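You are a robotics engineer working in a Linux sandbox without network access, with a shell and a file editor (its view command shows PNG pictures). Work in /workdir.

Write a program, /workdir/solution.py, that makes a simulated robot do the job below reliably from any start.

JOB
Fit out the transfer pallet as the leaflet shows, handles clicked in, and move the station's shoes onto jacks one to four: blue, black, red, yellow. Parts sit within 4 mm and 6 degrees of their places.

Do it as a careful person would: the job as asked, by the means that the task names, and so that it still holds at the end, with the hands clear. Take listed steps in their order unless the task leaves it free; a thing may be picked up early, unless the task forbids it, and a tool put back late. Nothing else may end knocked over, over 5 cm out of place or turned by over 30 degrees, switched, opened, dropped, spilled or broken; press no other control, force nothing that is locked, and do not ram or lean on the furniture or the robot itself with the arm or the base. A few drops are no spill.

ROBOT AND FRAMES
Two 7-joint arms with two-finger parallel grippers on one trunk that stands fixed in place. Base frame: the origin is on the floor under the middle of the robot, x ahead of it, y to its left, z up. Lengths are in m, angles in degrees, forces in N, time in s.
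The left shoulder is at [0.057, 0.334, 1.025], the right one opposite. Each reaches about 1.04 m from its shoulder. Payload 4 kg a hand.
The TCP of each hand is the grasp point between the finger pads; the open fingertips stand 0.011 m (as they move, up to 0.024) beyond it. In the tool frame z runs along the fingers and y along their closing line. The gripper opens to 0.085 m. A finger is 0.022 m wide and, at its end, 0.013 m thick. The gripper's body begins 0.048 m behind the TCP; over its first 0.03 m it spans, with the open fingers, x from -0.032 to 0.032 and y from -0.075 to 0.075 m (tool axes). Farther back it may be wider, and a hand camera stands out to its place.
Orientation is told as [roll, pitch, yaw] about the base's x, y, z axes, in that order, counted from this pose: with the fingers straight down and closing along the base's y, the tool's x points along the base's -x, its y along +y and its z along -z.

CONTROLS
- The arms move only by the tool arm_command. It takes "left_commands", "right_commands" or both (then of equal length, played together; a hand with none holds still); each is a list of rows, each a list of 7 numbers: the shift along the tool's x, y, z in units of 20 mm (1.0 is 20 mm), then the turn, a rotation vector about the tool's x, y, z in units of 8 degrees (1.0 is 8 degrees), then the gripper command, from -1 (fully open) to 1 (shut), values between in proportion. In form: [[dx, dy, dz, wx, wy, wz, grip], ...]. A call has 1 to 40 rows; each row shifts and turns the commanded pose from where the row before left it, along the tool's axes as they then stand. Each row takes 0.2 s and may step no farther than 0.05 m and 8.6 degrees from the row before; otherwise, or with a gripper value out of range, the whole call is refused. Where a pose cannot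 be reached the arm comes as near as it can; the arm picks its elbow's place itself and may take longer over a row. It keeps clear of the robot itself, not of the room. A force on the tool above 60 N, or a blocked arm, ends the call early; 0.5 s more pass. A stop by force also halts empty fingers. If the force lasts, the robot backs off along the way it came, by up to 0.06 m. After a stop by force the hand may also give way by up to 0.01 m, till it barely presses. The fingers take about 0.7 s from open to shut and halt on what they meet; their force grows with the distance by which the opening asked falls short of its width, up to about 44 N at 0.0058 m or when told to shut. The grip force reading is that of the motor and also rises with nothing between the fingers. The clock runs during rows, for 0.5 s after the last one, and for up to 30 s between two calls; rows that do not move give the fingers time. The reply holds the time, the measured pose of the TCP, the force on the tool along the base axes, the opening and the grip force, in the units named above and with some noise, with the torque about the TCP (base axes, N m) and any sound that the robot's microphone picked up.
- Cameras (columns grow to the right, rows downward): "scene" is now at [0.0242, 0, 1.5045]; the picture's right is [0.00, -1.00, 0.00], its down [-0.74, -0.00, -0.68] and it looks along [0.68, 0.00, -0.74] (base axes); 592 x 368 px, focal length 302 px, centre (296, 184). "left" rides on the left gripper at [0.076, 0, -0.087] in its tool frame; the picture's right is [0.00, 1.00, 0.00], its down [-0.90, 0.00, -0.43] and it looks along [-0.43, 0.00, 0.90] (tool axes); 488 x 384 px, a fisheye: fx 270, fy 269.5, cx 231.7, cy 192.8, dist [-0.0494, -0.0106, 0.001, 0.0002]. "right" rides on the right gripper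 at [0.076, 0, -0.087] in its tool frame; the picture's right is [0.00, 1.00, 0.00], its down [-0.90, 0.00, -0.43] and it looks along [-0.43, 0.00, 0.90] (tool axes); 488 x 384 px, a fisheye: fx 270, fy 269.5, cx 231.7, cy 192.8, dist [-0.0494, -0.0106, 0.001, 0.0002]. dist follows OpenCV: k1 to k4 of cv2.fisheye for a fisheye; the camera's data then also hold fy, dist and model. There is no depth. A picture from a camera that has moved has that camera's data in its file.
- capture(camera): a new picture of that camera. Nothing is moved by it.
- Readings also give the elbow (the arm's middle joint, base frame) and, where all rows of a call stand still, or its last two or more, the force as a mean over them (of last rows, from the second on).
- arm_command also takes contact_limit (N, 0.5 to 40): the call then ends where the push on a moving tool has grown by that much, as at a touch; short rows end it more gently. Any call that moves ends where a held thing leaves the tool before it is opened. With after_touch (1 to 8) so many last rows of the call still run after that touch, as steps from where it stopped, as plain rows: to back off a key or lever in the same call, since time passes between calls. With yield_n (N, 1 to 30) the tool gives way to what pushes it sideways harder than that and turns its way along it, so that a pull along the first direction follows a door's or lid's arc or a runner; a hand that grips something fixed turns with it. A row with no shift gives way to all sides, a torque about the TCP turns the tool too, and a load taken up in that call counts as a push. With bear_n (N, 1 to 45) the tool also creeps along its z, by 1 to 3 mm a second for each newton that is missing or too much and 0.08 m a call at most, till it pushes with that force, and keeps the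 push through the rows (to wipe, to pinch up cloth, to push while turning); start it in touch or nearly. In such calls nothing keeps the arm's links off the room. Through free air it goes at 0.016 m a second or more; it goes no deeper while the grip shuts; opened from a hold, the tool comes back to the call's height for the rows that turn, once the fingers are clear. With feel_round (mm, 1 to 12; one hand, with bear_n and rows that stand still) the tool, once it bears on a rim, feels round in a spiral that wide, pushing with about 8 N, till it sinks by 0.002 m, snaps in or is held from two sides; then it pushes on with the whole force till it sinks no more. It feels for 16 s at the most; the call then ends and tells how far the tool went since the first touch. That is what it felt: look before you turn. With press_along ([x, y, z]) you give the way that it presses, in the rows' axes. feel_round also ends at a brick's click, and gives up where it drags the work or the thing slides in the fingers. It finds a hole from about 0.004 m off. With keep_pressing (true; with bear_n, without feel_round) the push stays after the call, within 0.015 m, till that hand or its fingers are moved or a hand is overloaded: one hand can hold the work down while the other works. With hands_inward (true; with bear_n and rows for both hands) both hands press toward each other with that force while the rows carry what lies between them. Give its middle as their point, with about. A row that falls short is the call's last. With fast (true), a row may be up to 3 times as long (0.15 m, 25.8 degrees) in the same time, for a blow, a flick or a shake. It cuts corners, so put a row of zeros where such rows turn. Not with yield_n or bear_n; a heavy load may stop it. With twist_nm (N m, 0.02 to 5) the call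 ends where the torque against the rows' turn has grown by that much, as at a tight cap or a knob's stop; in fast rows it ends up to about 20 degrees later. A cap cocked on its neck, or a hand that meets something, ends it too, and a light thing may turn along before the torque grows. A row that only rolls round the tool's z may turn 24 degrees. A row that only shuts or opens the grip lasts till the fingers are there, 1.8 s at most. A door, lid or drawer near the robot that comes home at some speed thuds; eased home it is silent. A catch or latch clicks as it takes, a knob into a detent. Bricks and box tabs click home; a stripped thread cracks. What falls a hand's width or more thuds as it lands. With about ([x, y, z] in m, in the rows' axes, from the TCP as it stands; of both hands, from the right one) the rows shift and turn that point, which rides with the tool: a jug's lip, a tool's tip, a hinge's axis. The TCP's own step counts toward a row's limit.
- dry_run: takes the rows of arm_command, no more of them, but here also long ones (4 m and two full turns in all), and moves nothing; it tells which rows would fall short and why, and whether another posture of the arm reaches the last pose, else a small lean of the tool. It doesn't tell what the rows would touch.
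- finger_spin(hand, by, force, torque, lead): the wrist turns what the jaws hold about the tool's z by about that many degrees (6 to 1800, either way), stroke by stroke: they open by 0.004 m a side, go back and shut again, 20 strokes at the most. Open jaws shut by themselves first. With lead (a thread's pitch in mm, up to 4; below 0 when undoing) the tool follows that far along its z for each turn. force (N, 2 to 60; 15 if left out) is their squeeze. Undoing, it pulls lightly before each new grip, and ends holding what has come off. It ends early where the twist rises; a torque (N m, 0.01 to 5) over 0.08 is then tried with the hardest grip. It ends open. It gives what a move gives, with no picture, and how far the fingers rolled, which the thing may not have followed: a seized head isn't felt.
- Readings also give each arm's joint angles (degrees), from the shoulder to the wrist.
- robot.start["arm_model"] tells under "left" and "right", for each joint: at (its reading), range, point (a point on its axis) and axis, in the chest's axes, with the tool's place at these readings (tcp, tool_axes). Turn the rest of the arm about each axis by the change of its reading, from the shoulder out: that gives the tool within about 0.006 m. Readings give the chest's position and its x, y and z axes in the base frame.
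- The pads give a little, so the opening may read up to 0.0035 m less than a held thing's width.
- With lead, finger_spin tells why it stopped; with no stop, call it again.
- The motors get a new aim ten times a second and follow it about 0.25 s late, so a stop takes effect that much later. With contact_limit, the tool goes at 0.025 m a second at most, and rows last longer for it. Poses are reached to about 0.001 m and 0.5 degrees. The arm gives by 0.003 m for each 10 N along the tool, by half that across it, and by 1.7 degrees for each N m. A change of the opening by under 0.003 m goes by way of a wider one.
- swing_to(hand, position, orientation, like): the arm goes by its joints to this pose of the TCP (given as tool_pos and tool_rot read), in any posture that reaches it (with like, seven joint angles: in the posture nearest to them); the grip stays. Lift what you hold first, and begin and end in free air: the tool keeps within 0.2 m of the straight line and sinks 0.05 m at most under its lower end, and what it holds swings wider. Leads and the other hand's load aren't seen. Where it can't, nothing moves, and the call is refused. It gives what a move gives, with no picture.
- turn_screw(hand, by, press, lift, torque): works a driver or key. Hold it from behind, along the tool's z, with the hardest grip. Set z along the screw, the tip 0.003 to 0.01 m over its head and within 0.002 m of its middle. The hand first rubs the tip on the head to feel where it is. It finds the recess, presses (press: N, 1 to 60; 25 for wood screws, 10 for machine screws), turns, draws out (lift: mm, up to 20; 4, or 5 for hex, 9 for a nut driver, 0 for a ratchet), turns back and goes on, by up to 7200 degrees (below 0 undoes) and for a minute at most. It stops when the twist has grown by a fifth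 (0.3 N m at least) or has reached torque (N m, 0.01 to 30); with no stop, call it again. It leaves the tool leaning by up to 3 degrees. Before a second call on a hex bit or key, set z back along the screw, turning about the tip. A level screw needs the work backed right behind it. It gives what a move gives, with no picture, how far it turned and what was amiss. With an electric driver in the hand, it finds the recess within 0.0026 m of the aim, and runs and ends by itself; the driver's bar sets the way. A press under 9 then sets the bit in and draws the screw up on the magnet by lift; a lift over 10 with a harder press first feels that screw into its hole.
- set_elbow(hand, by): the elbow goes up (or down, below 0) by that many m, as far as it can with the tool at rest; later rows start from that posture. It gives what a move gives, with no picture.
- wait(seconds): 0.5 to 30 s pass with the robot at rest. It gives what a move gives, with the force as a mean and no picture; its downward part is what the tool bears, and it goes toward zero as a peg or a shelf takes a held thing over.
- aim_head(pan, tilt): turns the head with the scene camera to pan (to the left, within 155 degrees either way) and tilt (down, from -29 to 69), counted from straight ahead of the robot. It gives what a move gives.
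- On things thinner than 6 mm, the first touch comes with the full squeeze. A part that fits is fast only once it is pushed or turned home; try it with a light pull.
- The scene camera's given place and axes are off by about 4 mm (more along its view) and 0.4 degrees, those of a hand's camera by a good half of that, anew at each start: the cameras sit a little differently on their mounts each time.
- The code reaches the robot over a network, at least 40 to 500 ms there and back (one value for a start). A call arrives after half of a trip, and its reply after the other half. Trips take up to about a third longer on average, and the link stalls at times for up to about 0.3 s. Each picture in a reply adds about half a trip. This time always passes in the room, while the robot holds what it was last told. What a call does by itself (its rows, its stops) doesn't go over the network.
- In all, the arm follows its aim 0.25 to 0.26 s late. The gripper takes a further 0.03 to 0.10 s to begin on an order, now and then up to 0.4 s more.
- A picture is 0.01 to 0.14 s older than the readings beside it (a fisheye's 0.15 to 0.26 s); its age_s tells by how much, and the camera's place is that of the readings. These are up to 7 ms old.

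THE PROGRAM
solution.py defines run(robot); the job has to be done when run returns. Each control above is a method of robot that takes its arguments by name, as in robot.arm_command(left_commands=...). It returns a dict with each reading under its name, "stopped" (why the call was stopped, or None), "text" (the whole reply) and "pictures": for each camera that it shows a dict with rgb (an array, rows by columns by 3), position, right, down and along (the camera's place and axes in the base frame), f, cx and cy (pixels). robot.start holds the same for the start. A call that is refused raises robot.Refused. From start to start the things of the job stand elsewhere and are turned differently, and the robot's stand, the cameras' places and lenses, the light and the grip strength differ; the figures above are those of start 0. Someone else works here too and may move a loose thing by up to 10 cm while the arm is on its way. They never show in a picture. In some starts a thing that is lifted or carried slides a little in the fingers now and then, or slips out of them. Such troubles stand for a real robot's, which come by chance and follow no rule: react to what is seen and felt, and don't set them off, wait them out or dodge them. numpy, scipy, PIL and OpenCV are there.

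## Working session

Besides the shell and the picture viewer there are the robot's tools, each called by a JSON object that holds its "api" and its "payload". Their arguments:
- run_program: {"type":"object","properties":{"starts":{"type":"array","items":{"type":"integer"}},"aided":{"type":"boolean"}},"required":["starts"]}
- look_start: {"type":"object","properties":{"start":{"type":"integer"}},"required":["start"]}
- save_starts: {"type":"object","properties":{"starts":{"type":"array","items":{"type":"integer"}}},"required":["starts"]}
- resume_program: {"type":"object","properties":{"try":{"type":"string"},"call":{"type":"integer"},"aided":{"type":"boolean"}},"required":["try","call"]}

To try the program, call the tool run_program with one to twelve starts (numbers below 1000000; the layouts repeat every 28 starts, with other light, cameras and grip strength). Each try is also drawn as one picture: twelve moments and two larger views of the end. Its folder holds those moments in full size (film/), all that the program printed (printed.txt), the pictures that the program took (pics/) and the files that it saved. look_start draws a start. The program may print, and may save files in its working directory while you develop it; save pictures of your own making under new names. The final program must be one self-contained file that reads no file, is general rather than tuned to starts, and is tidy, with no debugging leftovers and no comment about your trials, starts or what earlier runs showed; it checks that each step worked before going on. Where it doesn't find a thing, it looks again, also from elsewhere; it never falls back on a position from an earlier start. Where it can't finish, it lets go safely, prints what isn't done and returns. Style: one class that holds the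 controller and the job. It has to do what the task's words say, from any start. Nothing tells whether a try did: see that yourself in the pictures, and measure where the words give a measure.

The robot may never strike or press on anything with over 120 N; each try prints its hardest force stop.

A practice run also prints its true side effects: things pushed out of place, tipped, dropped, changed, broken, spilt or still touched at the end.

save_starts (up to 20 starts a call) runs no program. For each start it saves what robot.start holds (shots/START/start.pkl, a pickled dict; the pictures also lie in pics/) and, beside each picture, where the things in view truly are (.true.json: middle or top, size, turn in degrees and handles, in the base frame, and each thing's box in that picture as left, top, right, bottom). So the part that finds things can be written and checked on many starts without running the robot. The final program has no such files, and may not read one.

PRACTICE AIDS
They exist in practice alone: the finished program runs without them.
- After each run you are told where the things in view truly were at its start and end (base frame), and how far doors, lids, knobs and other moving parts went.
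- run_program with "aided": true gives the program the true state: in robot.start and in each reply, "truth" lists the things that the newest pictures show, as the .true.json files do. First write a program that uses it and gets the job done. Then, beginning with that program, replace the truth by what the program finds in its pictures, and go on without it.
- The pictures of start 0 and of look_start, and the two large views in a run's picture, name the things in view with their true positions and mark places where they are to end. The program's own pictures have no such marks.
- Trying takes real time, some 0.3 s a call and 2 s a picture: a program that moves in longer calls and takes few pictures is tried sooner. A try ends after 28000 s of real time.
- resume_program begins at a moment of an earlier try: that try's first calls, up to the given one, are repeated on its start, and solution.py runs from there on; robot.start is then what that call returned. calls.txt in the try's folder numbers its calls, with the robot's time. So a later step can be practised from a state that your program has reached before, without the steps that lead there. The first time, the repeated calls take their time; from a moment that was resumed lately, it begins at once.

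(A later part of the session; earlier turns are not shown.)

```bash
cd /workdir; cat src/55_job.py
```

```text
    # ------------------------------------------------------------ moving

    def measured(self, hand):
        return pose(self.reply[hand + '_tool_pos'], turn('xyz', *self.reply[hand + '_tool_rot']) @ FINGERS_DOWN)

    def width(self, hand):
        return self.reply[hand + '_gripper_width']

    def force(self, hand):
        return np.array(self.reply[hand + '_wrist_force'])

    def load(self, hand):
        return next((part for part in self.parts if part.hand == hand), None)

    def set_aim(self, hand, tool):
        self.aim[hand] = tool
        if part := self.load(hand):
            part.frame = tool @ part.hold

    def take(self, reply):
        self.reply = reply
        self.listen(reply)

    def listen(self, reply):
        """A snap or a pop comes from the handle that is nearest to a hand."""
        snap, pop = reply['text'].rfind('snap'), reply['text'].rfind('pop')
        handles = [part for part in self.parts if part.kind == 'handle' and part.frame is not None]
        if snap != pop and handles:
            handle = min(handles, key=lambda part: min(apart(part.frame, tool)[0] for tool in self.aim.values()))
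            handle.clicked, handle.presses = snap > pop, 0

    def pause(self):
        self.take(self.robot.wait(seconds=0.5))

    def send(self, hand, poses, **limits):
        """Takes a hand through poses that lie a row apart; False if it was stopped on the way."""
        for first in range(0, len(poses), 40):
            chunk = poses[first:first + 40]
            steps = inverse(np.r_[self.aim[hand][None], chunk[:-1]]) @ chunk
            rows = np.c_[steps[:, :3, 3] / 0.02, np.degrees(spin_of(steps[:, :3, :3])) / 8,
                         np.full(len(chunk), 1 - 2 * self.opening[hand] / WIDEST)]
            self.take(self.robot.arm_command(**{hand + '_commands': rows.tolist()}, **limits))
            astray = self.reply['stopped'] or 'out of reach' in self.reply['text']
            self.set_aim(hand, self.measured(hand) if astray else chunk[-1])
            self.feel_load(hand)
            if astray:
                return False
        return True

    def feel_load(self, hand):
        part = self.load(hand)
        if part and self.width(hand) < 0.35 * part.width:
            part.slips += 1
            part.shunned.append((hand, part.grip, 1.5 * (part.last[2, 2] < 0.9999)))
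            self.lose(part)
            raise RuntimeError(f'the {part.name} has left the {hand} hand')

    def glide(self, hand, goal, stride=0.02, **limits):
        return self.send(hand, sweep(self.aim[hand], goal, stride=stride), **limits)

    def set_opening(self, hand, opening):
        if opening != self.opening[hand]:
            self.opening[hand] = opening
            self.send(hand, np.array([self.aim[hand]] * 2))

    def relief(self, hand):
        """How high a hand and its load have to pass over each cell of the plan."""
        heights = np.zeros(PLAN.shape[:2], np.float32)
        if self.inland is not None:
            other = OTHER[hand]
            points = np.r_[self.obstacles(self.load(hand)), carry(self.aim[other], hand_shape(85).skin)]
            blind = not self.load(hand) or any(part.frame is None for part in self.parts)
            heights[self.inland > -0.03] = self.bench + (0.11 if blind else 0.005)
            np.maximum.at(heights, plan_cells(points), points[:, 2])
        return cv2.dilate(heights, cv2.getStructuringElement(cv2.MORPH_ELLIPSE, (9, 9))) + 0.022

    def body(self, hand):
        """Points on a hand and on what it holds, in the tool frame."""
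        part, skin = self.load(hand), hand_shape(round(self.width(hand) / MM)).skin
        return np.r_[skin, carry(part.hold, part.shape.probes)] if part else skin

    def headroom(self, hand, tools):
        """By how much each tool pose has to be raised to pass over all that is under the hand and its load."""
        points = carry(tools, self.body(hand))
        return (self.relief(hand)[plan_cells(points)] - points[..., 2]).max(axis=-1).clip(0)

    def travel(self, hand, goal):
        """Up, over all that stands between, and down to a pose."""
        for attempt in range(3):
            if alike(self.aim[hand], goal, 0.004, 2):
                return
            joints = self.reply[hand + '_joint angles']
            if attempt or joints[1] < 0 or abs(joints[2]) > 75 and not self.load(hand):
                self.unwind(hand)
            twist, stride = SIDE[hand] * self.reply[hand + '_joint angles'][6], 0.025 if self.load(hand) else 0.035
            path = course(hand, self.aim[hand], goal, twist, stride)
            needed = maximum_filter(path[:, 2, 3] + self.headroom(hand, path), 3, mode='nearest')
            path[:, 2, 3] = np.minimum(np.maximum.accumulate(needed), np.maximum.accumulate(needed[::-1])[::-1])
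            self.send(hand, through(self.aim[hand], *(within_reach(hand, tool) for tool in path), goal, stride=stride))
        if not alike(self.aim[hand], goal, 0.008, 4):
            raise RuntimeError(f'the {hand} hand did not get where it was sent')

    def unwind(self, hand):
        """Lifts a hand clear and brings its arm back to the posture with the elbow up."""
        self.glide(hand, within_reach(hand, shifted(self.aim[hand], UP * self.headroom(hand, shifted(self.aim[hand], -UP * 0.06)))))
        tool = self.aim[hand]
        _, roll, bend, twist = posture(hand, tool)
        like = [-SIDE[hand] * bearing(hand, backed(tool, WRIST)[:3, 3]), 35, 0, 80, SIDE[hand] * roll, bend, SIDE[hand] * twist]
        try:
            self.take(self.robot.swing_to(hand=hand, position=tool[:3, 3].tolist(), like=np.array(like).tolist(),
                                          orientation=Rotation.from_matrix(tool[:3, :3] @ FINGERS_DOWN).as_euler('xyz', degrees=True).tolist()))
        except self.robot.Refused:
            self.take(self.robot.set_elbow(hand=hand, by=0.3))
        self.set_aim(hand, self.measured(hand))
        self.feel_load(hand)

    def call_on(self, hand):
        """Gets the other arm out of this one's way."""
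        self.travel(OTHER[hand], home(OTHER[hand]))

    def back_off(self, hand, distance=APPROACH):
        self.glide(hand, backed(self.aim[hand], distance), stride=0.01)

    def relax(self, hand, idle):
        """Gives way to what pushes a hand sideways."""
        for _ in range(2):
            self.pause()
            push = (self.force(hand) - idle) * (1, 1, 0)
            if np.linalg.norm(push) < 2.5:
                break
            self.glide(hand, shifted(self.aim[hand], np.clip(0.25 * MM * push, -0.003, 0.003)))

    # ------------------------------------------------------------ seeing

    def look(self, camera):
        self.pause()
        reply = self.robot.capture(camera=camera)
        self.listen(reply)
        picture = reply['pictures'][camera]
        self.pictures += 1
        view = develop(picture, self.gains[camera])
        self.gains[camera], view.camera = view.gain, camera
        frame = pose(picture['position'], Rotation.from_matrix(np.c_[picture['right'], picture['down'], picture['along']]).as_matrix())
        if camera in HANDS:
            tool = frame @ inverse(CAMERA)
            self.set_aim(camera, pose((tool + self.measured(camera))[:3, 3] / 2, tool[:3, :3]))
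            self.feel_load(camera)
            frame = self.aim[camera] @ CAMERA
        view.frame, view.hands = frame @ self.mounts[camera], []
        for hand, tool in self.aim.items():
            elbow = np.array(self.reply[hand + '_elbow'])
            view.hands += [(hand_shape(round(self.width(hand) / MM)), tool), limb(shoulder(hand), elbow), limb(elbow, backed(tool, WRIST)[:3, 3])]
        return expect(view, self.things())

    def render(self, views, *without):
        return [expect(view, self.things(*without)) for view in views]

    def look_from(self, hand, tools):
        views = []
        for tool in tools:
            self.travel(hand, tool)
            self.set_opening(hand, WIDEST)
            views.append(self.look(hand))
        return views

    def look_round(self, hand, point, count=3):
        self.call_on(hand)
        return self.look_from(hand, unlike(hand, vantages(hand, point, 0.24, self.bench + 0.15, self.pictures)[:130], count))

    def tour(self):
        """Pictures of all that the arms can reach, from the head and from both hands; each tour takes them a little differently."""
        for hand in HANDS:
            self.travel(hand, home(hand))
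        views = [self.look('scene')]
        for hand, sideways in (('left', (0.47, 0.15)), ('right', (-0.5, -0.15))):
            points = [(0.59, sideways[0], 0), (0.78, 0.85 * sideways[0], 0), (0.78, 0.7 * sideways[1], 0), (0.59, sideways[1], 0)]
            points = points + UP * (self.bench + 0.02) + np.random.default_rng(self.pictures).uniform(-0.03, 0.03, (4, 3)) * (0.5, 1, 0)
            self.call_on(hand)
            views += self.look_from(hand, [looking_at(point, pointing(tilt), 0.33) for point, tilt in zip(points, (20, 32, 32, 20))])
        return views

    def survey(self):
        """Finds the pallet, calibrates the cameras on it, then finds all else."""
        views = self.tour()
        pallet = find_fixture(views, 'pallet', self.bench + PALLET_HEIGHT * MM, 0.55, 0.95)
        if pallet.quality < 0.15:
            raise RuntimeError('the pallet is not in the pictures')
        for hand in HANDS[::-1]:
            views += self.look_round(hand, carry(pallet.frame, (0, 0.07 * SIDE[hand] + 0.07, 0)), 4)
        frame, errors = calibrate(views, shape_of('pallet'), pallet.frame)
        for view in views:
            view.frame = view.frame @ errors[view.camera]
        if fit(views, shape_of('pallet'), frame, leeway(*[0.1] * 6), reaches=(2,))[1] < 0.45:
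            raise RuntimeError('what looked like the pallet does not fit its shape')
        self.mounts = {camera: mount @ errors[camera] for camera, mount in self.mounts.items()}
        self.settle_in(views, frame)

    def settle_in(self, views, frame):
        self.fixtures = {'pallet': SimpleNamespace(shape=shape_of('pallet'), frame=frame)}
        x, self.bench = frame[0, 3], frame[2, 3] - PALLET_HEIGHT * MM
        self.inland = bench_map(views, self.bench)
        for kinds in (['shoe'], TELLTALES):
            for name, (height, nearest, farthest) in FIXTURES.items():
                wide = self.render(views[:9], self.fixtures.get(name))
                found = find_fixture(wide, name, self.bench + height * MM, x + nearest, x + farthest)
                self.fixtures[name] = SimpleNamespace(shape=shape_of(name), frame=found.frame)
            self.locate(views, kinds)
        self.refit(views, 'station', leeway(5, 5, 1, 0.01, 0.01, 2))

    def refit(self, views, name, errors):
        """Fits a fixture anew, and looks for it if it does not show where it was; what stands in the pallet goes with it."""
        fixture = self.fixtures[name]
        seen = judged(views, fixture.shape, *fit(self.render(views, fixture), fixture.shape, fixture.frame, errors, reaches=(6, 4, 3, 2, 2)))
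        if seen.agreeing < 0.3 and seen.covered > 0.1:
            x, _, height = fixture.frame[:3, 3]
            seen = find_fixture(self.render([*views, self.look('scene')], fixture), name, height, x - 0.12, x + 0.12)
        if seen.agreeing > 0.35:
            before = fixture.frame
            for part in [self.filler(*place) for place in PLACES if name == 'pallet']:
                if part:
                    part.frame = seen.frame @ inverse(before) @ part.frame
            fixture.frame = seen.frame
            if not alike(before, seen.frame, 0.015, 5):
                raise RuntimeError(f'the {name} has moved')

    def lose(self, part):
        if part.hand:
            part.last = shifted(part.frame, UP * (self.bench - part.frame[2, 3]))
        elif part.frame is not None:
            part.last = part.frame
        part.frame, part.hand, part.hunch = None, None, part.last

    def review(self, views, *without):
        """Checks the resting parts that show well, shoes first. One that has moved a little is placed anew; one that is gone
        counts as lost, unless a lost shoe may be hiding it."""
        self.render(views)
        for part in self.things(*self.fixtures.values(), *without)[::-1]:
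            close = [view for view in views if np.linalg.norm(view.frame[:3, 3] - part.frame[:3, 3]) < 0.42]
            shoes = self.shoes_over(part)
            if not close or part.hand or resemblance(close, part.shape, part.frame)[1] < 0.4 or any(map(self.is_placed, shoes)):
                continue
            stays = judged(close, part.shape, *fit(self.render(close, part), part.shape, part.frame, leeway(*[0.15] * 6), reaches=(3, 2)))
            if stays.match < PLAIN:
                seen = polish(close, part.shape, [part.frame], self.ground()) if len(close) > 2 else judged(
                    close, part.shape, *fit(close, part.shape, part.frame, leeway(2, 2, 2, 1.5, 1.5, 2), reaches=(5, 3, 2)))
                bar = STILL - 0.15 * bool(shoes)
                if len(close) > 2 and seen.match > max(stays.match + 0.1, 0.55) and not sits(part, seen.frame, 0.003, 4):
                    part.frame = self.grounded(seen.frame)
                elif missing(part, stays, bar) and (len(close) > 2 or missing(part, seen, bar)):
                    if part.kind == 'shoe' or not any(shoe.searches < 2 for shoe in self.lost('shoe')):
                        self.lose(part)
            self.render(close)

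    def shoes_over(self, part):
        point = carry(part.frame, part.shape.middle)
        shoes = [other for other in self.parts if other.kind == 'shoe' != part.kind and other.frame is not None and not other.hand]
        return [shoe for shoe in shoes if np.linalg.norm((carry(shoe.frame, shoe.shape.probes) - point)[:, :2], axis=1).min() < 0.015]

    def locate(self, views, kinds=TELLTALES):
        """Finds lost parts in the views: first where they would be expected, then wherever their colours show."""
        inside, ground = self.inland[::2, ::2] > -0.01, self.ground()
        spots = PLAN[::2, ::2][inside.any(axis=1)][:, inside.any(axis=0)]
        grid = (spots[:, :, None] + UP * (self.bench + np.arange(0.006, 0.15, 0.012))[:, None]).astype(np.float32)
        for kind in kinds:
            shape, tried = shape_of('leather' if kind == 'shoe' else kind), []
            hints = [[part.last] for part in self.lost(kind) if part.last is not None]
            hints += [[self.fixtures['station'].frame @ jack] for jack in JACKS if kind == 'shoe']
            for number in range(5):
                names = [part.name for part in self.lost(kind)]
                if not names:
                    break
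                self.render(views)
                paints = [paint for paint in TELLTALES[kind] if number and (paint not in SHOE_ORDER or paint in names)]
                seeds = [(paint, seed) for paint in paints for seed in clusters(views, [paint], grid, shape.radius / 0.06, len(names) + 2 * number - 2)]
< truncated lines 275-389 >
...raise RuntimeError(f'the {hand} hand did not shut on the {part.name}')
        except RuntimeError:
            self.back_off(hand)
            raise

    def sight_part(self, hand, part, arrived):
        """Measures a part in a picture from the hand that is to take it, and checks on what stands around it."""
        view = self.look(hand)
        fresh = not arrived and not part.hand
        if fresh:
            known = len(self.things())
            self.review([view], part)
            if len(self.things()) < known:
                raise RuntimeError(f'something near the {part.name} has moved')
        seen = (track if fresh else follow)(self.render([view], part), part.shape, part.frame, *self.doubt(part, fresh))
        if seen.covered > 0.1 and missing(part, seen, STILL if fresh else STILL - 0.17):
            if not part.hand:
                self.lose(part)
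            raise RuntimeError(f'the {part.name} is not where it was')
        middle, before, part.frame = pose(part.shape.middle), part.frame, seen.frame
        if not alike(before @ middle, part.frame @ middle, 0.008, 10):
            raise RuntimeError(f'the {part.name} has shifted')

    def doubt(self, part, fresh):
        """How far a part may be from where it is thought to be: not tilted if it stands upright, and a shoe that has just
        been seen on a pin can only turn about that. Returns errors and their axes."""
        sideways = 7 if fresh else 2.5
        if part.hand or part.frame[2, 2] < 0.9999:
            return leeway(sideways, sideways, 2, 2, 2, sideways), None
        if part.kind == 'shoe' and not fresh:
            return leeway(0.1, 0.1, 0.01, 0.01, 0.01, sideways), part.frame
        return leeway(sideways, sideways, 0.01 if part.kind == 'shoe' else 1.5, 0.01, 0.01, sideways), None

    def attach(self, hand, part, grip):
        """Measures a part in the shut fingers before it is moved."""
        view, = self.render([self.look(hand)], part)
        seen = follow([view], part.shape, part.frame, *self.doubt(part, False))
        part.hand, part.grip, part.width, part.misses = hand, grip.frame, self.width(hand) + 0.001, 0
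        self.note_hold(part, seen.frame if seen.match > STILL - 0.1 else part.frame, view)

    def note_hold(self, part, frame, view):
        """Keeps how a part lies in the hand, and how it looks from there so that a slide will show."""
        part.frame, part.hold, part.unsure = frame, inverse(self.aim[part.hand]) @ frame, False
        part.seeming = as_seen(view, part.shape, frame)
        seen = judged([view], part.seeming, *fit([view], part.seeming, frame, leeway(*[0.1] * 6), reaches=(2,)))
        part.bar = min(seen.match - 0.15, 0.66 if part.kind == 'rest' else 0.55)

    def play(self, part):
        """How a held part may have moved between the pads: mostly down, or about their closing line. Returns errors and their axes."""
        pads = backed(self.aim[part.hand], 0.01 - fingertip(part.width))
        down = np.degrees(np.arctan2(-pads[2, 0], -pads[2, 2]))
        return (leeway(2.5, 1.5, 4, 2, 9, 2) if part.kind == 'shoe' else leeway(2.5, 0.5, 4, 0.5, 5, 0.7)), pads @ pose(rotation=turn('y', down))

    def sight_load(self, part):
        """Follows a small slide of a held part in that hand's picture; after a large one its pose is unsure."""
        view, = self.render([self.look(part.hand)], part)
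        seen = follow([view], part.seeming, part.frame, *self.play(part))
        part.unsure |= seen.match < part.bar or not alike(seen.frame, part.frame, 0.012, 9)
        sagged = part.kind == 'shoe' and abs(spin_of(seen.frame[:3, :3] @ part.frame[:3, :3].T) @ self.aim[part.hand][:3, 1]) > np.radians(1.2)
        if seen.match > part.bar and (sagged or edge_shift(view, part.seeming, part.frame, seen.frame) > 2.5):
            part.frame, part.hold = seen.frame, inverse(self.aim[part.hand]) @ seen.frame
        return view

    def measure_load(self, part):
        """Measures a part that is held between the arms in pictures from both hands; False if it does not show there."""
        other = OTHER[part.hand]
        tools = vantages(other, carry(part.frame, part.shape.middle), 0.17 + 1.2 * part.shape.radius, self.bench + 0.13, self.pictures)
        clear = self.headroom(other, tools) == 0
        views = self.look_from(other, unlike(other, tools[clear & np.isfinite(reaching_over(other, tools))][:80], 2 + part.unsure))
        views = self.render(views + [self.look(part.hand)], part)
        errors, axes = self.play(part)
        errors = np.hypot(errors, leeway(1, 1, 1, 1, 1, 1))
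        seen = track(views, part.shape, part.frame, errors, axes)
        if seen.match < PLAIN:
            seen = max(seen, track(views, part.shape, part.frame, errors * (3, 1.5, 2, 3, 5, 3), axes), key=merit_of)
        self.note_hold(part, seen.frame, views[-1])
        return seen.match > STILL - 0.05

    def inspect(self, part):
        """Shows a held part to the other hand, tipping it as little as may be."""
        hand = part.hand
        tools = self.meeting_spots(part) @ inverse(part.hold)
        tool = tools[(reaching_over(hand, tools) - 10 * ATTITUDES[:, 2] @ part.frame[2, :3]).argmin()]
        self.call_on(hand)
        self.travel(hand, within_reach(hand, shifted(tool, UP * self.headroom(hand, tool))))
        return self.measure_load(part)

    def deliver(self, part):
        part.moves += 0.5
        part.shunned += [(part.hand, part.grip, 1.5)] * bool(part.unsure)
        if part.moves > MOST_MOVES + 1 or part.unsure and not self.inspect(part):
            return self.abandon(part)
        goals, clear_of = part.errand
        plan = self.plan(part, goals if part.moves < MOST_MOVES and part.misses < 2 else [], clear_of=clear_of)
        if not np.isfinite(plan.cost):
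            self.abandon(part)
        elif plan.taking:
            self.hand_over(part, plan)
        else:
            self.set_down(part, plan)

    def hand_over(self, part, plan):
        giver, taker = part.hand, OTHER[part.hand]
        self.call_on(giver)
        given, taken = plan.target @ inverse(part.hold), plan.target @ plan.taking.frame
        points = np.r_[carry(given, self.body(giver)), carry(taken, self.body(taker))]
        shifts = np.array(list(product((-0.06, -0.03, 0, 0.03), (-0.06, -0.03, 0, 0.03, 0.06), [0.0])))
        shifts[:, 2] = (self.relief(giver)[plan_cells(points + shifts[:, None])] - points[:, 2]).max(axis=1).clip(0)
        effort = sum(strain(hand, shifted(tool, shifts)).clip(0, 20) for hand, tool in ((giver, given), (taker, taken), (taker, backed(taken, APPROACH))))
        self.travel(giver, within_reach(giver, shifted(given, shifts[(effort + 15 * np.linalg.norm(shifts, axis=1)).argmin()])))
        before = part.hold
        if not self.measure_load(part):
            return self.abandon(part)
        if not alike(before @ plan.taking.frame, part.hold @ plan.taking.frame, 0.008, 8):
            return
        try:
            self.travel(taker, within_reach(taker, backed(part.frame @ plan.taking.frame, 2 * APPROACH)))
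            self.glide(taker, backed(part.frame @ plan.taking.frame, APPROACH), contact_limit=8)
            self.close_on(taker, part, plan.taking)
        except RuntimeError:
            part.shunned.append((taker, plan.taking.frame, 4))
            raise
        release = part.width + SLACKS[0][0]
        self.attach(taker, part, plan.taking)
        self.set_opening(giver, min(release, WIDEST))
        self.back_off(giver, 2 * APPROACH)
        self.call_on(taker)
        self.sight_load(part)

    def set_down(self, part, plan):
        """Brings a part over its place, lowers it till it sits, and lets go."""
        hand, target = part.hand, plan.target
        hover = UP * (target.depth + 0.018)
        self.call_on(hand)
        self.travel(hand, shifted(target.frame, hover) @ inverse(part.hold))
        for spiral in (5, 8):
            seat = self.line_up(part, target, hover)
            if not alike(inverse(part.hold), plan.grip.frame, 0.006, 4.5):
                return
            if self.insert(part, seat, target, spiral):
                break
            self.glide(hand, shifted(self.aim[hand], UP * (hover[2] - self.height_over(part, seat))), stride=0.005)
        else:
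            part.misses, part.unsure = part.misses + 1, True
            part.shunned += [(hand, inverse(part.hold), 4)] * (part.misses > 1)
            part.moves += 2 * (part.misses > 2)
            raise RuntimeError(f'the {part.name} does not go into its place')
        part.hand, part.frame, part.alarms, part.slips = None, seat, 0, 0
        if target.base == 'pallet':
            self.setbacks = 0
            for other in self.parts:
                other.moves = min(other.moves, MOST_MOVES - 4)
        self.set_opening(hand, plan.release)
        self.back_off(hand)
        self.review([self.look(hand)])

    def line_up(self, part, target, hover):
        """Measures part and place in one picture taken from over the place; returns the part's pose when it sits."""
        hand, seat = part.hand, target.frame
        for _ in range(3):
            view = self.sight_load(part)
            if part.unsure:
                raise RuntimeError(f'the {part.name} has slid in the fingers')
            if target.base:
                self.refit([view], target.base, leeway(1.5, 1.5, 0.5, 0.01, 0.01, 0.2))
                seat = self.fixtures[target.base].frame @ target.local
            goal = shifted(seat, hover) @ inverse(part.hold)
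            if alike(self.aim[hand], goal, 0.008, 3):
                break
            self.glide(hand, goal, stride=0.006)
        return seat

    def height_over(self, part, seat):
        return (self.measured(part.hand) @ part.hold)[2, 3] - seat[2, 3]

    def bear_down(self, hand, poses, force, **how):
        """Takes a hand through poses while it pushes straight down."""
        self.send(hand, poses, bear_n=force, press_along=(-UP @ self.aim[hand][:3, :3]).tolist(), **how)
        self.set_aim(hand, self.measured(hand))

    def insert(self, part, seat, target, spiral):
        """Lowers a part till it touches, feels for the hole if that is the rim, and presses it home; True if it is in."""
        hand, tool = part.hand, seat @ inverse(part.hold)
        snapping = part.kind == 'handle' and target.base

        def on_rim():
            return self.height_over(part, seat) > max(target.depth - 0.006, 0.005)

        def home():
            return part.clicked if snapping else self.height_over(part, seat) < 0.0025

        self.set_aim(hand, self.measured(hand))
        idle = self.force(hand)
        self.send(hand, through(self.aim[hand], shifted(tool, UP * (target.depth + 0.01)), shifted(tool, -UP * 0.008), stride=0.0015), contact_limit=3)
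        if target.depth and on_rim():
            touch = self.height_over(part, seat)
            self.bear_down(hand, self.aim[hand][None], 3, feel_round=spiral)
            if touch > target.depth + 0.002 and touch - self.height_over(part, seat) > 0.75 * target.depth:      # it hangs lower than it seemed
                part.frame = shifted(part.frame, UP * (target.depth - touch))
                part.hold = inverse(self.aim[hand]) @ part.frame
        for force in (6, 10) if target.depth else ():
            if not home() and not on_rim():
                self.relax(hand, idle)
                self.glide(hand, shifted(self.aim[hand], -UP * (self.height_over(part, seat) + (force + 4) * MM)), stride=0.0015, contact_limit=force)
        if part.clicked:
            return True
        if abs(self.height_over(part, seat)) > 0.004:
            self.sight_load(part)
        if part.kind == 'shoe' and target.depth and not on_rim():
            self.relax(hand, idle)
            frame = self.measured(hand) @ part.hold
            self.glide(hand, pose(frame[:3, 3], turn('z', heading(seat) - heading(frame))) @ pose(-frame[:3, 3]) @ self.aim[hand])
        return not target.depth or not part.unsure and self.height_over(part, seat) < (0.005 if part.kind in ('post', 'rest') else 0.008)

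    def abandon(self, part):
        """Lowers a part that has nowhere to go, as it is held, onto a free spot of the bench and lets go."""
        hand, middle = part.hand, carry(part.frame, part.shape.middle)
        spots = PLAN[::5, ::5][self.inland[::5, ::5] > 0.05] + UP * self.bench
        gaps = cKDTree(self.obstacles(part)).query(spots, distance_upper_bound=0.1)[0]
        prices = 4 * ramp(gaps, 0.1, 0.02) + 8 * ramp(self.inland[plan_cells(spots)], 0.16, 0.05) + np.linalg.norm(spots - middle, axis=1)
        height = middle[2] - carry(self.aim[hand], self.body(hand))[:, 2].min()
        tools = pose(spots[:, None] + UP * (height + 0.03), turn('z', range(-90, 91, 30))) @ pose(-middle) @ self.aim[hand]
        prices = (prices[:, None] + strain(hand, tools).clip(0, 20) + strain(hand, shifted(tools, UP * 0.1)).clip(0, 20)).ravel()
        best = np.argsort(prices)[:500]
        tools = tools.reshape(-1, 4, 4)[best]
        tool = tools[(prices[best] + 60 * self.headroom(hand, tools)).argmin()]
        with suppress(RuntimeError):
            self.call_on(hand)
            self.travel(hand, shifted(tool, UP * self.headroom(hand, tool)))
        lowest = carry(self.aim[hand], self.body(hand))[:, 2].min()
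        self.glide(hand, shifted(self.aim[hand], UP * (self.bench - 0.01 - lowest)), stride=0.004, contact_limit=3)
        part.last, part.hand = part.frame, None
        self.lose(part)
        self.set_opening(hand, min(part.width + SLACKS[0][0], WIDEST))
        self.back_off(hand)

    def poke(self, plan, way, force):
        """Brings the shut fingertips to a pose, goes on along a way till they push with a force, and backs off."""
        self.call_on(plan.hand)
        self.travel(plan.hand, backed(plan.tool, APPROACH))
        self.set_opening(plan.hand, 0.0)
        if self.glide(plan.hand, plan.tool, stride=0.005, contact_limit=5):
            self.glide(plan.hand, shifted(plan.tool, way), stride=0.004, contact_limit=force)
            self.glide(plan.hand, shifted(self.aim[plan.hand], -0.006 * unit(way)))
        self.back_off(plan.hand)

    def press(self, part):
        """Presses a handle that stands in its holes till it clicks."""
        part.presses += 1
        points = carry(part.frame, [(x, 0, part.shape.vertices[:, 2].max() + 0.012) for x in (0, -0.015, 0.015)])
        plan = self.poking(part, points, (0, 1, 1), np.zeros(3))
        if np.isfinite(plan.cost):
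            self.poke(plan, -UP * 0.035, 10 + 10 * part.presses)

    def push(self, part, plan):
        """Pushes a part along the bench, then looks where it has got to."""
        part.pushes, part.slips = part.pushes + 1, min(part.slips, 1)
        self.poke(plan, plan.way, 8)
        part.frame = shifted(part.frame, 0.7 * plan.way)
        self.lose(part)


def run(robot):
    Job(robot).run()
```

```bash
cd /workdir; sed -n 270,395p src/55_job.py
```

```text
                if not names:
                    break
                self.render(views)
                paints = [paint for paint in TELLTALES[kind] if number and (paint not in SHOE_ORDER or paint in names)]
                seeds = [(paint, seed) for paint in paints for seed in clusters(views, [paint], grid, shape.radius / 0.06, len(names) + 2 * number - 2)]
                for paint, seed in seeds:
                    if all(paint != old or np.linalg.norm(seed - spot) > 0.02 for old, spot in tried) and (close := nearest_views(views, seed)):
                        tried.append((paint, seed))
                        hints.append(find_near(close, shape, seed, paint, ground))
                finds = [polish(close, shape, frames, ground) for frames in hints if (close := nearest_views(views, carry(frames[0], shape.middle)))]
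                finds = [found.frame for found in sorted(finds, key=merit_of, reverse=True) if found.quality > 0.6 * SURE]
                hints = [[frame] for frame in finds if self.plausible(shape, frame) and not self.adopt(views, kind, shape, frame, SURE + 0.1 * (number < 2))]
            for part, (frame,) in zip(self.lost(kind), hints):
                part.hunch = frame

    def ground(self):
        return ground_map(self.fixtures, self.bench)

    def lost(self, kind):
        return [part for part in self.parts if part.kind == kind and part.frame is None]

    def plausible(self, shape, frame):
        """Whether a thing could rest at a pose: on the bench or on something else, and not inside it."""
        points = carry(frame, shape.skin)
        gaps = cKDTree(self.obstacles()).query(points, distance_upper_bound=0.01)[0]
        lowest = points[:, 2].min() - self.bench
        return (self.inland[plan_cells(carry(frame, shape.middle))] > -0.015 and lowest > -0.006 and buried(shape, frame, self.ground()) < 0.08
                and min(lowest, gaps.min()) < 0.006 and (gaps < 0.004).mean() < 0.4)

    def adopt(self, views, kind, shape, frame, bar):
        """Gives a find of some quality to the lost part that it looks like; on the leaflet, or where the fingers have shut on
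        nothing, it has to be better."""
        lost = self.lost(kind)
        close = self.render(nearest_views(views, carry(frame, shape.middle))) if lost else []
        if not close:
            return False
        found = refine(close, shape, frame, reaches=(3, 2))
        if kind == 'shoe':
            colour = max(SHOE_ORDER, key=lambda name: resemblance(close, shape_of(name), frame, [name])[0] - 0.15 * (name == 'black'))
            lost = [part for part in lost if part.name == colour]
        on_leaflet = cKDTree(carry(self.fixtures['leaflet'].frame, shape_of('leaflet').skin)).query(carry(frame, shape.probes))[0] < 0.015
        bar += 0.15 * (on_leaflet.mean() > 0.25 or any(kind == own != 'shoe' and apart(frame, old)[0] < 0.03 for own, old in self.phantoms))
        if not lost or found.quality < bar or found.covered < 0.9:
            return False
        part = min(lost, key=lambda part: np.inf if part.last is None else apart(part.last, frame)[0])
        unmoved = part.last is not None and apart(part.last, frame)[0] < 0.004
        part.clicked, part.alarms = part.clicked and unmoved, (part.alarms + 1) * unmoved
        part.frame, part.searches = self.grounded(found.frame), 0
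        return True

    def grounded(self, frame):
        """The pose, at the exact height of the ground, a socket or a jack if it stands upright about that high."""
        ground = self.ground()[plan_cells(frame[:3, 3])]
        jacks = self.bench + np.array([STATION_HEIGHT + PLATE_TOP - STATION_SINK, PALLET_HEIGHT + PLATE_TOP - SOCKET_DEPTH]) * MM
        drop = min(frame[2, 3] - np.r_[ground, max(ground - SOCKET_DEPTH * MM, self.bench), jacks], key=abs)
        return shifted(frame, -UP * drop) if frame[2, 2] > 0.9999 and abs(drop) < (0.004 if ground > self.bench else 0.007) else frame

    def search(self, part):
        """Looks for a part where it was last or where something like it has shown and, if that has failed, everywhere."""
        part.searches += 1
        if part.hunch is None or part.searches % 2 == 0:
            views = self.tour()
        else:
            point = carry(part.hunch, part.shape.middle)
            views = self.look_round('left' if point[1] > 0.03 else 'right', point, 4) + [self.look('scene')]
        self.refit(views, 'pallet', leeway(2, 2, 1, 0.01, 0.01, 0.5))
        for _ in range(2):
            self.review(views)
            if any(other.frame is None for other in self.parts):
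                self.locate(views)

    def check(self):
        """A last look at the pallet from several sides."""
        views = self.look_round('right', self.on_pallet(pose((0, 0, 0.04)))[:3, 3], 4)
        self.refit(views, 'pallet', leeway(2, 2, 1, 0.01, 0.01, 0.5))
        self.review(views)

    # ------------------------------------------------------------ handling

    def fetch(self, part, plan):
        part.moves += 1
        pinned = part.kind == 'shoe' and part.frame[2, 2] > 0.99
        if plan.cost > 2 * LAST_RESORT and not pinned or part.slips > 2 and part.frame[2, 2] < 0.93:
            push = self.way_out(part)
            if np.isfinite(push.cost) and (not np.isfinite(plan.cost) or push.frees and part.pushes < 2 + part.moves / 3):
                return self.push(part, push)
        if not np.isfinite(plan.cost):
            self.lose(part)
            raise RuntimeError(f'no grip gets the {part.name} on its way')
        hand = plan.hand
        self.call_on(hand)
        self.travel(hand, backed(part.frame @ plan.grip.frame, APPROACH))
        self.close_on(hand, part, plan.grip)
        part.last = part.frame
        self.attach(hand, part, plan.grip)
        self.send(hand, through(self.aim[hand], *(within_reach(hand, tool) for tool in self.way_up(part)), stride=0.005))
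        part.clicked, part.presses = False, 0
        self.sight_load(part)

    def close_on(self, hand, part, grip):
        """From the start of the way in: looks, goes in, looks again and shuts the fingers on a part."""
        try:
            self.set_opening(hand, grip.opening)
            for arrived in (False, True):
                self.sight_part(hand, part, arrived)
                tool = part.frame @ grip.frame
                if not arrived:
                    self.glide(hand, backed(tool, APPROACH))
                if not self.glide(hand, tool, stride=0.005, contact_limit=6) and not alike(self.aim[hand], tool, 0.004, 4):
                    part.shunned.append((hand, grip.frame, 4))
                    raise RuntimeError(f'the {hand} hand met something on its way to the {part.name}')
            self.set_opening(hand, 0.0)
            width = self.width(hand)
            if not max(0.004, grip.width - 0.010) < width < grip.width + 0.007:
                part.shunned.append((hand, grip.frame, 4))
                self.set_opening(hand, grip.opening)
                if not part.hand:
                    self.phantoms += [(part.kind, part.frame)] * (width < 0.004)
                    self.lose(part)
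                raise RuntimeError(f'the {hand} hand did not shut on the {part.name}')
        except RuntimeError:
            self.back_off(hand)
            raise

    def sight_part(self, hand, part, arrived):
        """Measures a part in a picture from the hand that is to take it, and checks on what stands around it."""
```

```bash
cd /workdir; cat src/50_job.py
```

```text
# ---------------------------------------------------------------- the job

PLACES = [(name, pose(np.multiply(point, MM))) for name, point in (
    *(('handle', (0, y, -SOCKET_DEPTH)) for y in (HANDLE_Y, -HANDLE_Y)),
    *(('post', (POST_X, y, -SOCKET_DEPTH)) for y in BAYS),
    *(('rest', (REST_X, y, -SOCKET_DEPTH)) for y in BAYS),
    *((colour, (POST_X, y, PLATE_TOP - SOCKET_DEPTH)) for colour, y in zip(SHOE_ORDER, BAYS)))]
JACKS = [pose(np.multiply((POST_X, y, PLATE_TOP - STATION_SINK), MM)) for y in BAYS]
FIXTURES = {'station': (STATION_HEIGHT, -0.1, 0.1), 'rack': (RACK_HEIGHT, -0.26, -0.1),
            'leaflet': (0, 0.1, 0.34)}      # height of the origin (mm), range of x from the pallet's (m)
STANCES = {'post': [np.eye(3)], 'rest': [np.eye(3)], 'handle': [turn('x', 88), turn('x', -88)],
           'shoe': [turn('YX', 5, 78), turn('YX', 5, -78), turn('x', 180)]}     # how parts can be left on the bench
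FARTHEST = 0.84         # m ahead; parts that lie farther out are hard to reach
HALF_TURN = pose(rotation=turn('z', 180))
MOST_MOVES, MOST_SEARCHES, MOST_PRESSES, MOST_SETBACKS = 14, 4, 2, 30


def kind_of(name):
    return 'shoe' if name in SHOE_ORDER else name


def seats(name, frame):
    """The poses in which a part fills a place."""
    return [frame] if name in SHOE_ORDER else [frame, frame @ HALF_TURN]


def sits(part, frame, distance=0.004, degrees=6):
    """Whether a part's middle and axes are those of a place."""
    middle = pose(part.shape.middle)
    return part.frame is not None and alike(np.array(seats(part.name, frame)) @ middle, part.frame @ middle, distance, degrees).any()


def missing(part, seen, bar=STILL):
    """Whether a part matches too poorly to be there; each false alarm about it lowers the bar."""
    return seen.match < bar - 0.1 * part.alarms


def cheapest(plans):
    return min(plans, key=lambda plan: plan.cost, default=SimpleNamespace(cost=np.inf))


class Job:
    """The controller and the job. A step that goes wrong raises RuntimeError; the next step starts from what is then known."""

    def __init__(self, robot):
        self.robot, self.reply = robot, robot.start
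        self.aim = {hand: self.measured(hand) for hand in HANDS}
        self.opening = dict.fromkeys(HANDS, WIDEST)
        self.gains = {camera: np.ones(3, np.float32) for camera in (*HANDS, 'scene')}
        self.mounts = {camera: pose() for camera in self.gains}
        self.fixtures, self.bench, self.inland = {}, BENCH_HEIGHT, None
        self.parts = [SimpleNamespace(name=name, kind=kind_of(name), shape=shape_of(name), frame=None, last=None, hunch=None, hand=None,
                                      grip=None, hold=None, seeming=None, bar=0.0, unsure=False, width=0.0, clicked=False, errand=None,
                                      moves=0, misses=0, slips=0, presses=0, pushes=0, searches=0, alarms=0, shunned=[]) for name, _ in PLACES]
        self.phantoms = []
        self.pictures, self.setbacks, self.chance = 0, 0, np.random.default_rng(0)

    def run(self):
        checked = False
        for _ in range(200):
            try:
                if self.inland is None:
                    self.survey()
                elif self.step():
                    checked = False
                elif checked:
                    break
                else:
                    self.check()
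                    checked = True
            except (RuntimeError, self.robot.Refused) as setback:
                print('Setback:', setback)
                self.setbacks += 1
                if self.setbacks > (3 if self.inland is None else MOST_SETBACKS):
                    break
        self.finish()

    def step(self):
        """Does the next thing that there is to do; False if there is none."""
        held = [part for part in self.parts if part.hand]
        lost = [part for part in self.parts if part.frame is None and part.searches < MOST_SEARCHES]
        unclicked = [part for part, (name, place) in product(self.parts, PLACES) if part.name == name == 'handle' and not part.clicked
                     and part.presses < MOST_PRESSES and sits(part, self.on_pallet(place), 0.009, 8)]
        if held:
            self.deliver(held[0])
        elif lost:
            self.search(lost[0])
        elif unclicked:
            self.press(unclicked[0])
        elif pairs := self.next_pairs():
            self.fetch(*self.choose(pairs))
        else:
            return False
        return True

    def finish(self):
        for hand in HANDS:
            try:
                if part := self.load(hand):
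                    self.abandon(part)
                self.travel(hand, home(hand))
            except (RuntimeError, self.robot.Refused) as setback:
                print('Setback:', setback)
        undone = [f'{name} at {frame[1, 3] / MM:.0f} mm from the middle' for name, frame in PLACES
                  if self.inland is None or not self.filler(name, frame)]
        print('Not done: ' + '; '.join(undone) if undone else 'The pallet is fitted out.')

    # ------------------------------------------------------------ what goes where

    def on_pallet(self, frame):
        return self.fixtures['pallet'].frame @ frame

    def filler(self, name, place):
        """The part that fills a place on the pallet."""
        return next((part for part in self.parts if part.name == name and not part.hand and sits(part, self.on_pallet(place))
                     and (name != 'handle' or part.clicked or part.presses >= MOST_PRESSES)), None)

    def is_placed(self, part):
        return any(self.filler(name, place) is part for name, place in PLACES if name == part.name)

    def loose_parts(self):
        return [part for part in self.parts if part.frame is not None and not self.is_placed(part)]

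    def strayed(self, part):
        """Whether a part lies or stands on the pallet."""
        return (np.abs(carry(inverse(self.on_pallet(pose())) @ part.frame, part.shape.middle)[:2]) < (0.1, 0.22)).all()

    def next_pairs(self):
        """Parts and places of the leaflet's first step that is not done, paired from left to right."""
        for name in dict.fromkeys(name for name, _ in PLACES):
            places = [place for own, place in PLACES if own == name and not self.filler(own, place)]
            parts = [part for part in self.loose_parts() if part.name == name and (part.moves < MOST_MOVES or part.hand)]
            if name in SHOE_ORDER:
                places = [place for place in places if all(self.filler(own, under) for own, under in PLACES
                                                           if own in ('post', 'rest') and under[1, 3] == place[1, 3])]
            if parts and places:
                return list(zip(sorted(parts, key=lambda part: -(part.last if part.hand else part.frame)[1, 3]), places))
        return []

    def goals(self, part, place):
        depth = (18 if part.kind == 'shoe' else SOCKET_DEPTH) * MM
        return [SimpleNamespace(frame=self.on_pallet(seat), local=seat, base='pallet', depth=depth) for seat in seats(part.name, place)]

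    def covering(self, part, seat):
        """Loose parts that a part would meet on its way down into a pose."""
        column = cKDTree(np.concatenate([carry(shifted(seat, UP * up), part.shape.skin) for up in (0, 0.02, 0.04)]))
        return [other for other in self.loose_parts() if other is not part
                and column.query(carry(other.frame, other.shape.skin), distance_upper_bound=0.01)[0].min() < 0.004]

    def in_the_way(self, part, place):
        """Loose parts that lie where this one is to go, or else shoes that leave the hands no room there."""
        seat = self.on_pallet(place)
        loose = self.covering(part, seat)
        shoes = [other for other in self.parts if other.kind == 'shoe' != part.kind and self.is_placed(other) and abs(other.frame[1, 3] - seat[1, 3]) < 0.1]
        return loose or (shoes if shoes and np.isinf(self.leaving(part, self.goals(part, place), self.obstacles(part))).all() else [])

    def choose(self, pairs):
        """The part to fetch next and its plan: one of this step or, if none can go, one that keeps them from going."""
        plans = []
        for part, place in [pair for pair in pairs if self.strayed(pair[0])] or pairs:
            part = next((other for other in self.in_the_way(part, place) if other.name == part.name and other.moves < MOST_MOVES), part)
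            plans.append(cheapest([] if self.in_the_way(part, place) else [self.plan(part, self.goals(part, place))]))
            plans[-1].part, plans[-1].place = part, place
            if plans[-1].cost < DETOUR:
                break
        best = cheapest(plans)
        part, place = best.part, best.place
        if best.cost > 3 * DETOUR:
            spots = np.array([part.frame[:3, 3], self.on_pallet(place)[:3, 3]])
            blocking = self.in_the_way(part, place)
            near = [other for other in self.loose_parts() if other is not part and np.linalg.norm(other.frame[:3, 3] - spots, axis=1).min() < 0.16]
            for other in blocking or sorted(near, key=lambda other: other.frame[2, 2]):
                worth = DETOUR * (3 if other.frame[2, 2] > 0.9999 else 1.5)
                if other.moves < MOST_MOVES and (blocking or self.plan(part, self.goals(part, place), other).cost < best.cost - worth):
                    aside = self.plan(other, [], clear_of=spots)
                    if blocking or aside.cost < max(best.cost, LAST_RESORT):
                        other.errand = ([], spots)
                        return other, aside
        part.errand = (self.goals(part, place), None)
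        return part, best

    # ------------------------------------------------------------ planning

    def things(self, *without):
        return [thing for thing in (*self.fixtures.values(), *self.parts)
                if thing.frame is not None and not any(thing is other for other in without)]

    def obstacles(self, *without):
        points = np.concatenate([carry(thing.frame, thing.shape.skin) for thing in self.things(*without)])
        return points[points[:, 2] > self.bench + MM].astype(np.float32)

    def whim(self, size=None):
        """Random costs that grow with the setbacks since the last success, so that what fails is not simply repeated."""
        return self.chance.uniform(0, np.clip(1.5 * (self.setbacks - 1), 0, 6), size)

    def prices(self, part, catalog):
        """What each grip costs in each hand; those that have failed cost more."""
        prices = catalog.costs + self.whim((2, len(catalog.costs)))
        for hand, frame, price in part.shunned:
            prices[HANDS.index(hand)] += price * alike(catalog.frames, frame)
        return prices

    def leaving(self, part, goals, obstacles):
        """What it costs each hand to leave a part at a goal with each grip."""
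        return np.min([rate(grips_of(part.kind), goal.frame, obstacles, self.bench, release=True)[0] for goal in goals], axis=0)

    def meeting_spots(self, part):
        """A part in all attitudes between the arms."""
        return pose((self.fixtures['pallet'].frame[0, 3] - 0.11, 0, self.bench + 0.16), ATTITUDES) @ pose(-part.shape.middle)

    def plan(self, part, goals, ignored=None, clear_of=None):
        """The cheapest first leg of a part's way to a goal: there at once, to a place to take it up anew, or to the other hand.
        Failing all that, any grip that lifts it."""
        obstacles, catalog = self.obstacles(part, ignored), grips_of(part.kind)
        prices, spots = self.prices(part, catalog), self.meeting_spots(part)
        if part.hand:
            actual = inverse(part.hold)
            grips = SimpleNamespace(frames=(part.grip if alike(actual, part.grip, 0.004, 4) else actual)[None], widths=np.array([part.width]), margin=0.001)
            costs, openings = np.where(np.array(HANDS) == part.hand, 0, np.inf)[:, None], [0.0]
        else:
            grips = catalog
            costs, openings = rate(catalog, part.frame, obstacles, self.bench)
            costs += prices

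        def grip(chosen, k, opening):
            return SimpleNamespace(frame=chosen.frames[k], width=chosen.widths[k], opening=opening)

        def tipping(frames):        # a part that has swung in the fingers swings on when it is tipped
            swung = ramp(apart(actual, part.grip)[1], 8, 25) if part.hand else 0
            return swung * np.degrees(np.arccos((frames[..., 2, :3] @ part.frame[2, :3]).clip(-1, 1))) / 5

        def carried(target, afterwards):
            there, releases = rate(grips, target.frame, obstacles, self.bench, np.isfinite(costs), True)
            side, k = np.unravel_index((costs + there).argmin(), costs.shape)
            return SimpleNamespace(cost=(costs + there)[side, k] + tipping(target.frame) + afterwards + self.whim(), hand=HANDS[side],
                                   grip=grip(grips, k, openings[k]), target=target, release=releases[k], taking=None)

        best = cheapest([carried(goal, 0) for goal in goals])
        if best.cost > DETOUR + 1 and np.isfinite(costs).any():
            finishing = self.leaving(part, goals, obstacles) if goals else 0 * prices
            onward = prices + (finishing if goals else np.inf)
            parks = [(park, prices + rate(catalog, park.frame, obstacles, self.bench)[0]) for park in self.parks(part, obstacles, clear_of)]
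            for further in (False, True):
                for side, hand in enumerate(HANDS if further else ()):
                    handy = np.min([prices + 2, *(there for _, there in parks)], axis=0)
                    for cost, k, _, _ in meetings(hand, spots, 0, catalog, handy[side], catalog, onward[1 - side]):
                        finishing[side, k] = min(finishing[side, k], cost)
                    onward = np.minimum(onward, prices + finishing)
                for park, there in parks:
                    afterwards = DETOUR + park.price + min((there + finishing).min(), LAST_RESORT + 10 * abs(park.frame[1, 3]))
                    best, onward = cheapest([best, carried(park, afterwards)]), np.minimum(onward, there + afterwards)
                for side, hand in enumerate(HANDS):
                    if costs[side].min() + HAND_OVER + onward[1 - side].min() < best.cost:
                        for cost, k, taken, spot in meetings(hand, spots, tipping(spots), grips, costs[side], catalog, onward[1 - side]):
                            taking = grip(catalog, taken, min(catalog.widths[taken] + SLACKS[0][0], WIDEST))
                            best = cheapest([best, SimpleNamespace(cost=costs[side, k] + cost + self.whim(), hand=hand,
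                                                                   grip=grip(grips, k, openings[k]), target=spot, taking=taking)])
                if best.cost < 5 * DETOUR or not goals:
                    break
        if best.cost > LAST_RESORT and not part.hand:
            rough = grips_of(part.kind, True)
            costs, openings = rate(rough, part.frame, obstacles, self.bench)
            costs += self.prices(part, rough)
            side, k = np.unravel_index(costs.argmin(), costs.shape)
            best = cheapest([best, SimpleNamespace(cost=costs[side, k] + 2 * LAST_RESORT, hand=HANDS[side], grip=grip(rough, k, openings[k]))])
        return best

    def parks(self, part, obstacles, clear_of):
        """Where a part can wait: a shoe on a free jack of the station, any part on a free spot of the bench, or where it was."""
        def nuisance(points):
            return 0 if clear_of is None else 20 * ramp(np.linalg.norm((points[..., None, :] - clear_of)[..., :2], axis=-1).min(axis=-1), 0.2, 0.08)

        tree = cKDTree(obstacles)
        resting = part.last if part.hand else part.frame
        returning = part.hand and resting[2, 2] > 0.9999 and clear_of is None
        parks = [SimpleNamespace(frame=resting, base=None, depth=0.018, price=LAST_RESORT)] if returning else []
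        for jack in JACKS if part.kind == 'shoe' else ():
            frame = self.fixtures['station'].frame @ jack
            there, here = (nuisance(carry(spot, part.shape.middle)) for spot in (frame, resting))
            if (part.hand or not sits(part, frame)) and not self.covering(part, frame) and (clear_of is None or there < max(here - 2, 1)):
                parks.append(SimpleNamespace(frame=frame, local=jack, base='station', depth=0.018, price=0.4 * there))
        if part.kind in ('shoe', 'handle') and resting[2, 2] > 0.9 and (clear_of is None or parks):
            return parks
        stance = max(STANCES[part.kind], key=lambda rotation: rotation[2] @ resting[2, :3])
        spots = PLAN[::2, ::4][self.inland[::2, ::4] > 0.04] + UP * self.bench
        prices = 2 * ramp(self.inland[plan_cells(spots)], 0.13, 0.04) + 2 * ramp(tree.query(spots + UP * 0.09, distance_upper_bound=0.1)[0], 0.1, 0.03)
        prices += nuisance(spots)
        ranks = prices + 4 * np.abs(spots[:, 1]) + 8 * ramp(spots[:, 0], 0.65, 1.0)
        outline, chosen = part.shape.probes - part.shape.middle, []
        for k in np.argsort(ranks)[:1500]:
            if len(chosen) < 4 and all(np.linalg.norm(spots[k] - spot) > 0.06 for spot in chosen):
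                turns = turn('z', np.arange(0, 180, 45) * (2 if part.kind == 'shoe' else 1)) @ stance
                frames = pose(spots[k] - UP * ((part.shape.vertices - part.shape.middle) @ stance[2]).min(), turns)
                free = tree.query(carry(frames, outline), distance_upper_bound=0.02)[0].min(axis=1) > 0.012
                price = prices[k] + (0 if part.kind in ('post', 'rest') else DETOUR)
                parks += [SimpleNamespace(frame=frame @ pose(-part.shape.middle), base=None, depth=0.0, price=price) for frame in frames[free]]
                chosen += [spots[k]] * bool(free.any())
        return parks

    def way_up(self, part):
        """Poses that lift a part: along its axis if it stands, else in four legs that are bent till neither it nor the hand catches on anything."""
        tool, body, points = self.aim[part.hand], self.body(part.hand), carry(part.frame, part.shape.probes)
        obstacles, middle, floor = self.obstacles(part), points.mean(axis=0), carry(tool, body)[:, 2].min()
        obstacles = obstacles[(np.linalg.norm((obstacles - middle)[:, :2], axis=1) < 0.2) & (obstacles[:, 2] > floor - 0.003)]
        close = obstacles[np.linalg.norm((obstacles - middle)[:, :2], axis=1) < part.shape.radius + 0.04]
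        legs = np.c_[np.outer((0.01, 0.03, 0.035, 0.035), UP), np.zeros((4, 3))]

        def lifted(bends):
            steps = (np.arange(1, 25)[:, None] / 6 - np.arange(4)).clip(0, 1) @ (legs + bends)
            return pose(middle + steps[:, :3], spin(steps[:, 3:])) @ pose(-middle) @ tool

        def snags(tools):
            depths = np.r_[intrusion(part.shape, tools @ part.hold, close), floor - carry(tools[:12], body)[..., 2].min(axis=1)]
            return (depths / 0.003 - 0.3).clip(0).sum() + ramp(room(tools, [part.width] * len(tools), obstacles), 0.002, 0).sum()

        def cost(bends):
            tools = lifted(bends)
            return snags(tools) + 0.3 * np.isinf(strain(part.hand, tools)).sum() + ((bends / leeway(30, 30, 30, 25, 25, 25)) ** 2).sum()

        bends, standing = np.zeros((4, 6)), part.frame[2, 2] > 0.93
        if standing or snags(lifted(bends)) < 2:
            return [shifted(tool, 0.03 * (part.frame[:3, 2] if standing else UP))]
        for scale in np.geomspace(1, 0.15, 25):
            changes = self.chance.normal(size=(24, 4, 6)) * scale * leeway(20, 20, 0, 12, 12, 15) * (self.chance.random((24, 4, 6)) < 0.25)
            bends = min([bends, *(bends + changes)], key=cost)
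        return lifted(bends)[5::6]

    def way_out(self, part):
        """The best push along the start of a free slide that takes a part to where it can be gripped, or at least has more room."""
        points, obstacles = carry(part.frame, part.shape.probes), self.obstacles(part)
        ways = turn('z', range(0, 360, 15))[:, None, :, 0] * np.arange(0, 0.305, 0.01)[:, None]
        walls = cKDTree(obstacles[obstacles[:, 2] > points[:, 2].min() + 0.004])
        gaps = walls.query(points + ways[:, :, None], distance_upper_bound=0.03)[0].clip(0, 0.03)
        rubbing, inland = (gaps < 0.004).sum(axis=2), self.inland[plan_cells(points.mean(axis=0) + ways)]
        free = np.minimum.accumulate((rubbing < rubbing[0, 0] + 8) & (inland >= min(inland[0, 0], 0.07)), axis=1)
        ways, gaps = (values[:, 3::3][free[:, 3::3]] for values in (ways, gaps.mean(axis=2)))
        catalog, lengths = grips_of(part.kind), np.linalg.norm(ways, axis=1)
        outward = (ways[:, 0] - max(FARTHEST - points[:, 0].mean(), 0)).clip(0)
        costs, pushes = 25 * lengths + 100 * outward - 200 * gaps + self.whim(len(ways)) + self.chance.uniform(0, part.pushes, len(ways)), []
        gripping = {k: min((rate(catalog, shifted(part.frame, ways[k]), obstacles, self.bench)[0] + catalog.costs).min(), 15) for k in np.argsort(costs)[:50]}
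        for k in sorted(gripping, key=lambda k: costs[k] + gripping[k]):
            if len(pushes) < 6 and all(unit(ways[k]) @ unit(push.way) < 0.9 for push in pushes):
                push = self.pushing(part, ways[k] * min(1, 0.09 / lengths[k]))
                push.cost, push.frees = push.cost + costs[k] + gripping[k], gripping[k] < 15
                pushes.append(push)
        return cheapest(pushes)

    def pushing(self, part, way):
        """Where the shut fingertips best stand to push a part along a level way: low, and in line with its middle."""
        points, facing = carry(part.frame, part.shape.skin), part.shape.skin_normals @ part.frame[:3, :3].T @ unit(way)
        aside = np.abs(np.cross(points - points.mean(axis=0), unit(way))[:, 2]) / part.shape.radius
        behind = np.flatnonzero((facing < -0.4) & (aside < 0.6))
        behind = behind[thinned(points[behind], 20)]
        tips = points[behind] - 0.022 * unit(way) - 0.006 * UP
        tips[:, 2] = tips[:, 2].clip(self.bench + 0.005)
        best = self.poking(part, tips, 6 * aside[behind] + 2 * (1 + facing[behind]) + 20 * (tips[:, 2] - points[:, 2].min()), way)
        best.way = way + 0.01 * unit(way)
        return best

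    def poking(self, part, points, prices, way):
        """The best hand and pose to bring the shut fingertips to one of some points and on along a way."""
        rotations = pointing(*np.meshgrid((5, 15, 25, 35, 45), range(-90, 91, 30), range(-135, 136, 45))).reshape(-1, 3, 3)
        tools = backed(pose(points[:, None], rotations), fingertip(0)).reshape(-1, 4, 4)
        costs = np.repeat(prices, len(rotations)) + 5 * (1 + tools[:, 2, 2]) + self.whim(len(tools))
        costs = costs + [np.maximum(strain(hand, tools), strain(hand, shifted(tools, way))) for hand in HANDS]
        obstacles, best = self.obstacles(part), cheapest([])
        obstacles = obstacles[np.linalg.norm(obstacles - part.frame[:3, 3], axis=1) < 0.4]
        own, stops = carry(part.frame, part.shape.skin), np.linspace((0, 0, 0), way, 1 + int(np.linalg.norm(way) / 0.02))
        for side, k in zip(*np.unravel_index(np.argsort(costs, axis=None)[:4000], costs.shape)):
            if costs[side, k] >= best.cost:
                break
            if room(tools[k, None], [0], own)[0] > 0.002 and (gap := room(shifted(tools[k], stops), np.zeros(len(stops)), obstacles).min()):
                best = cheapest([best, SimpleNamespace(cost=costs[side, k] + 4 * ramp(gap, 0.012, 0) ** 2, hand=HANDS[side], tool=tools[k])])
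        return best
```

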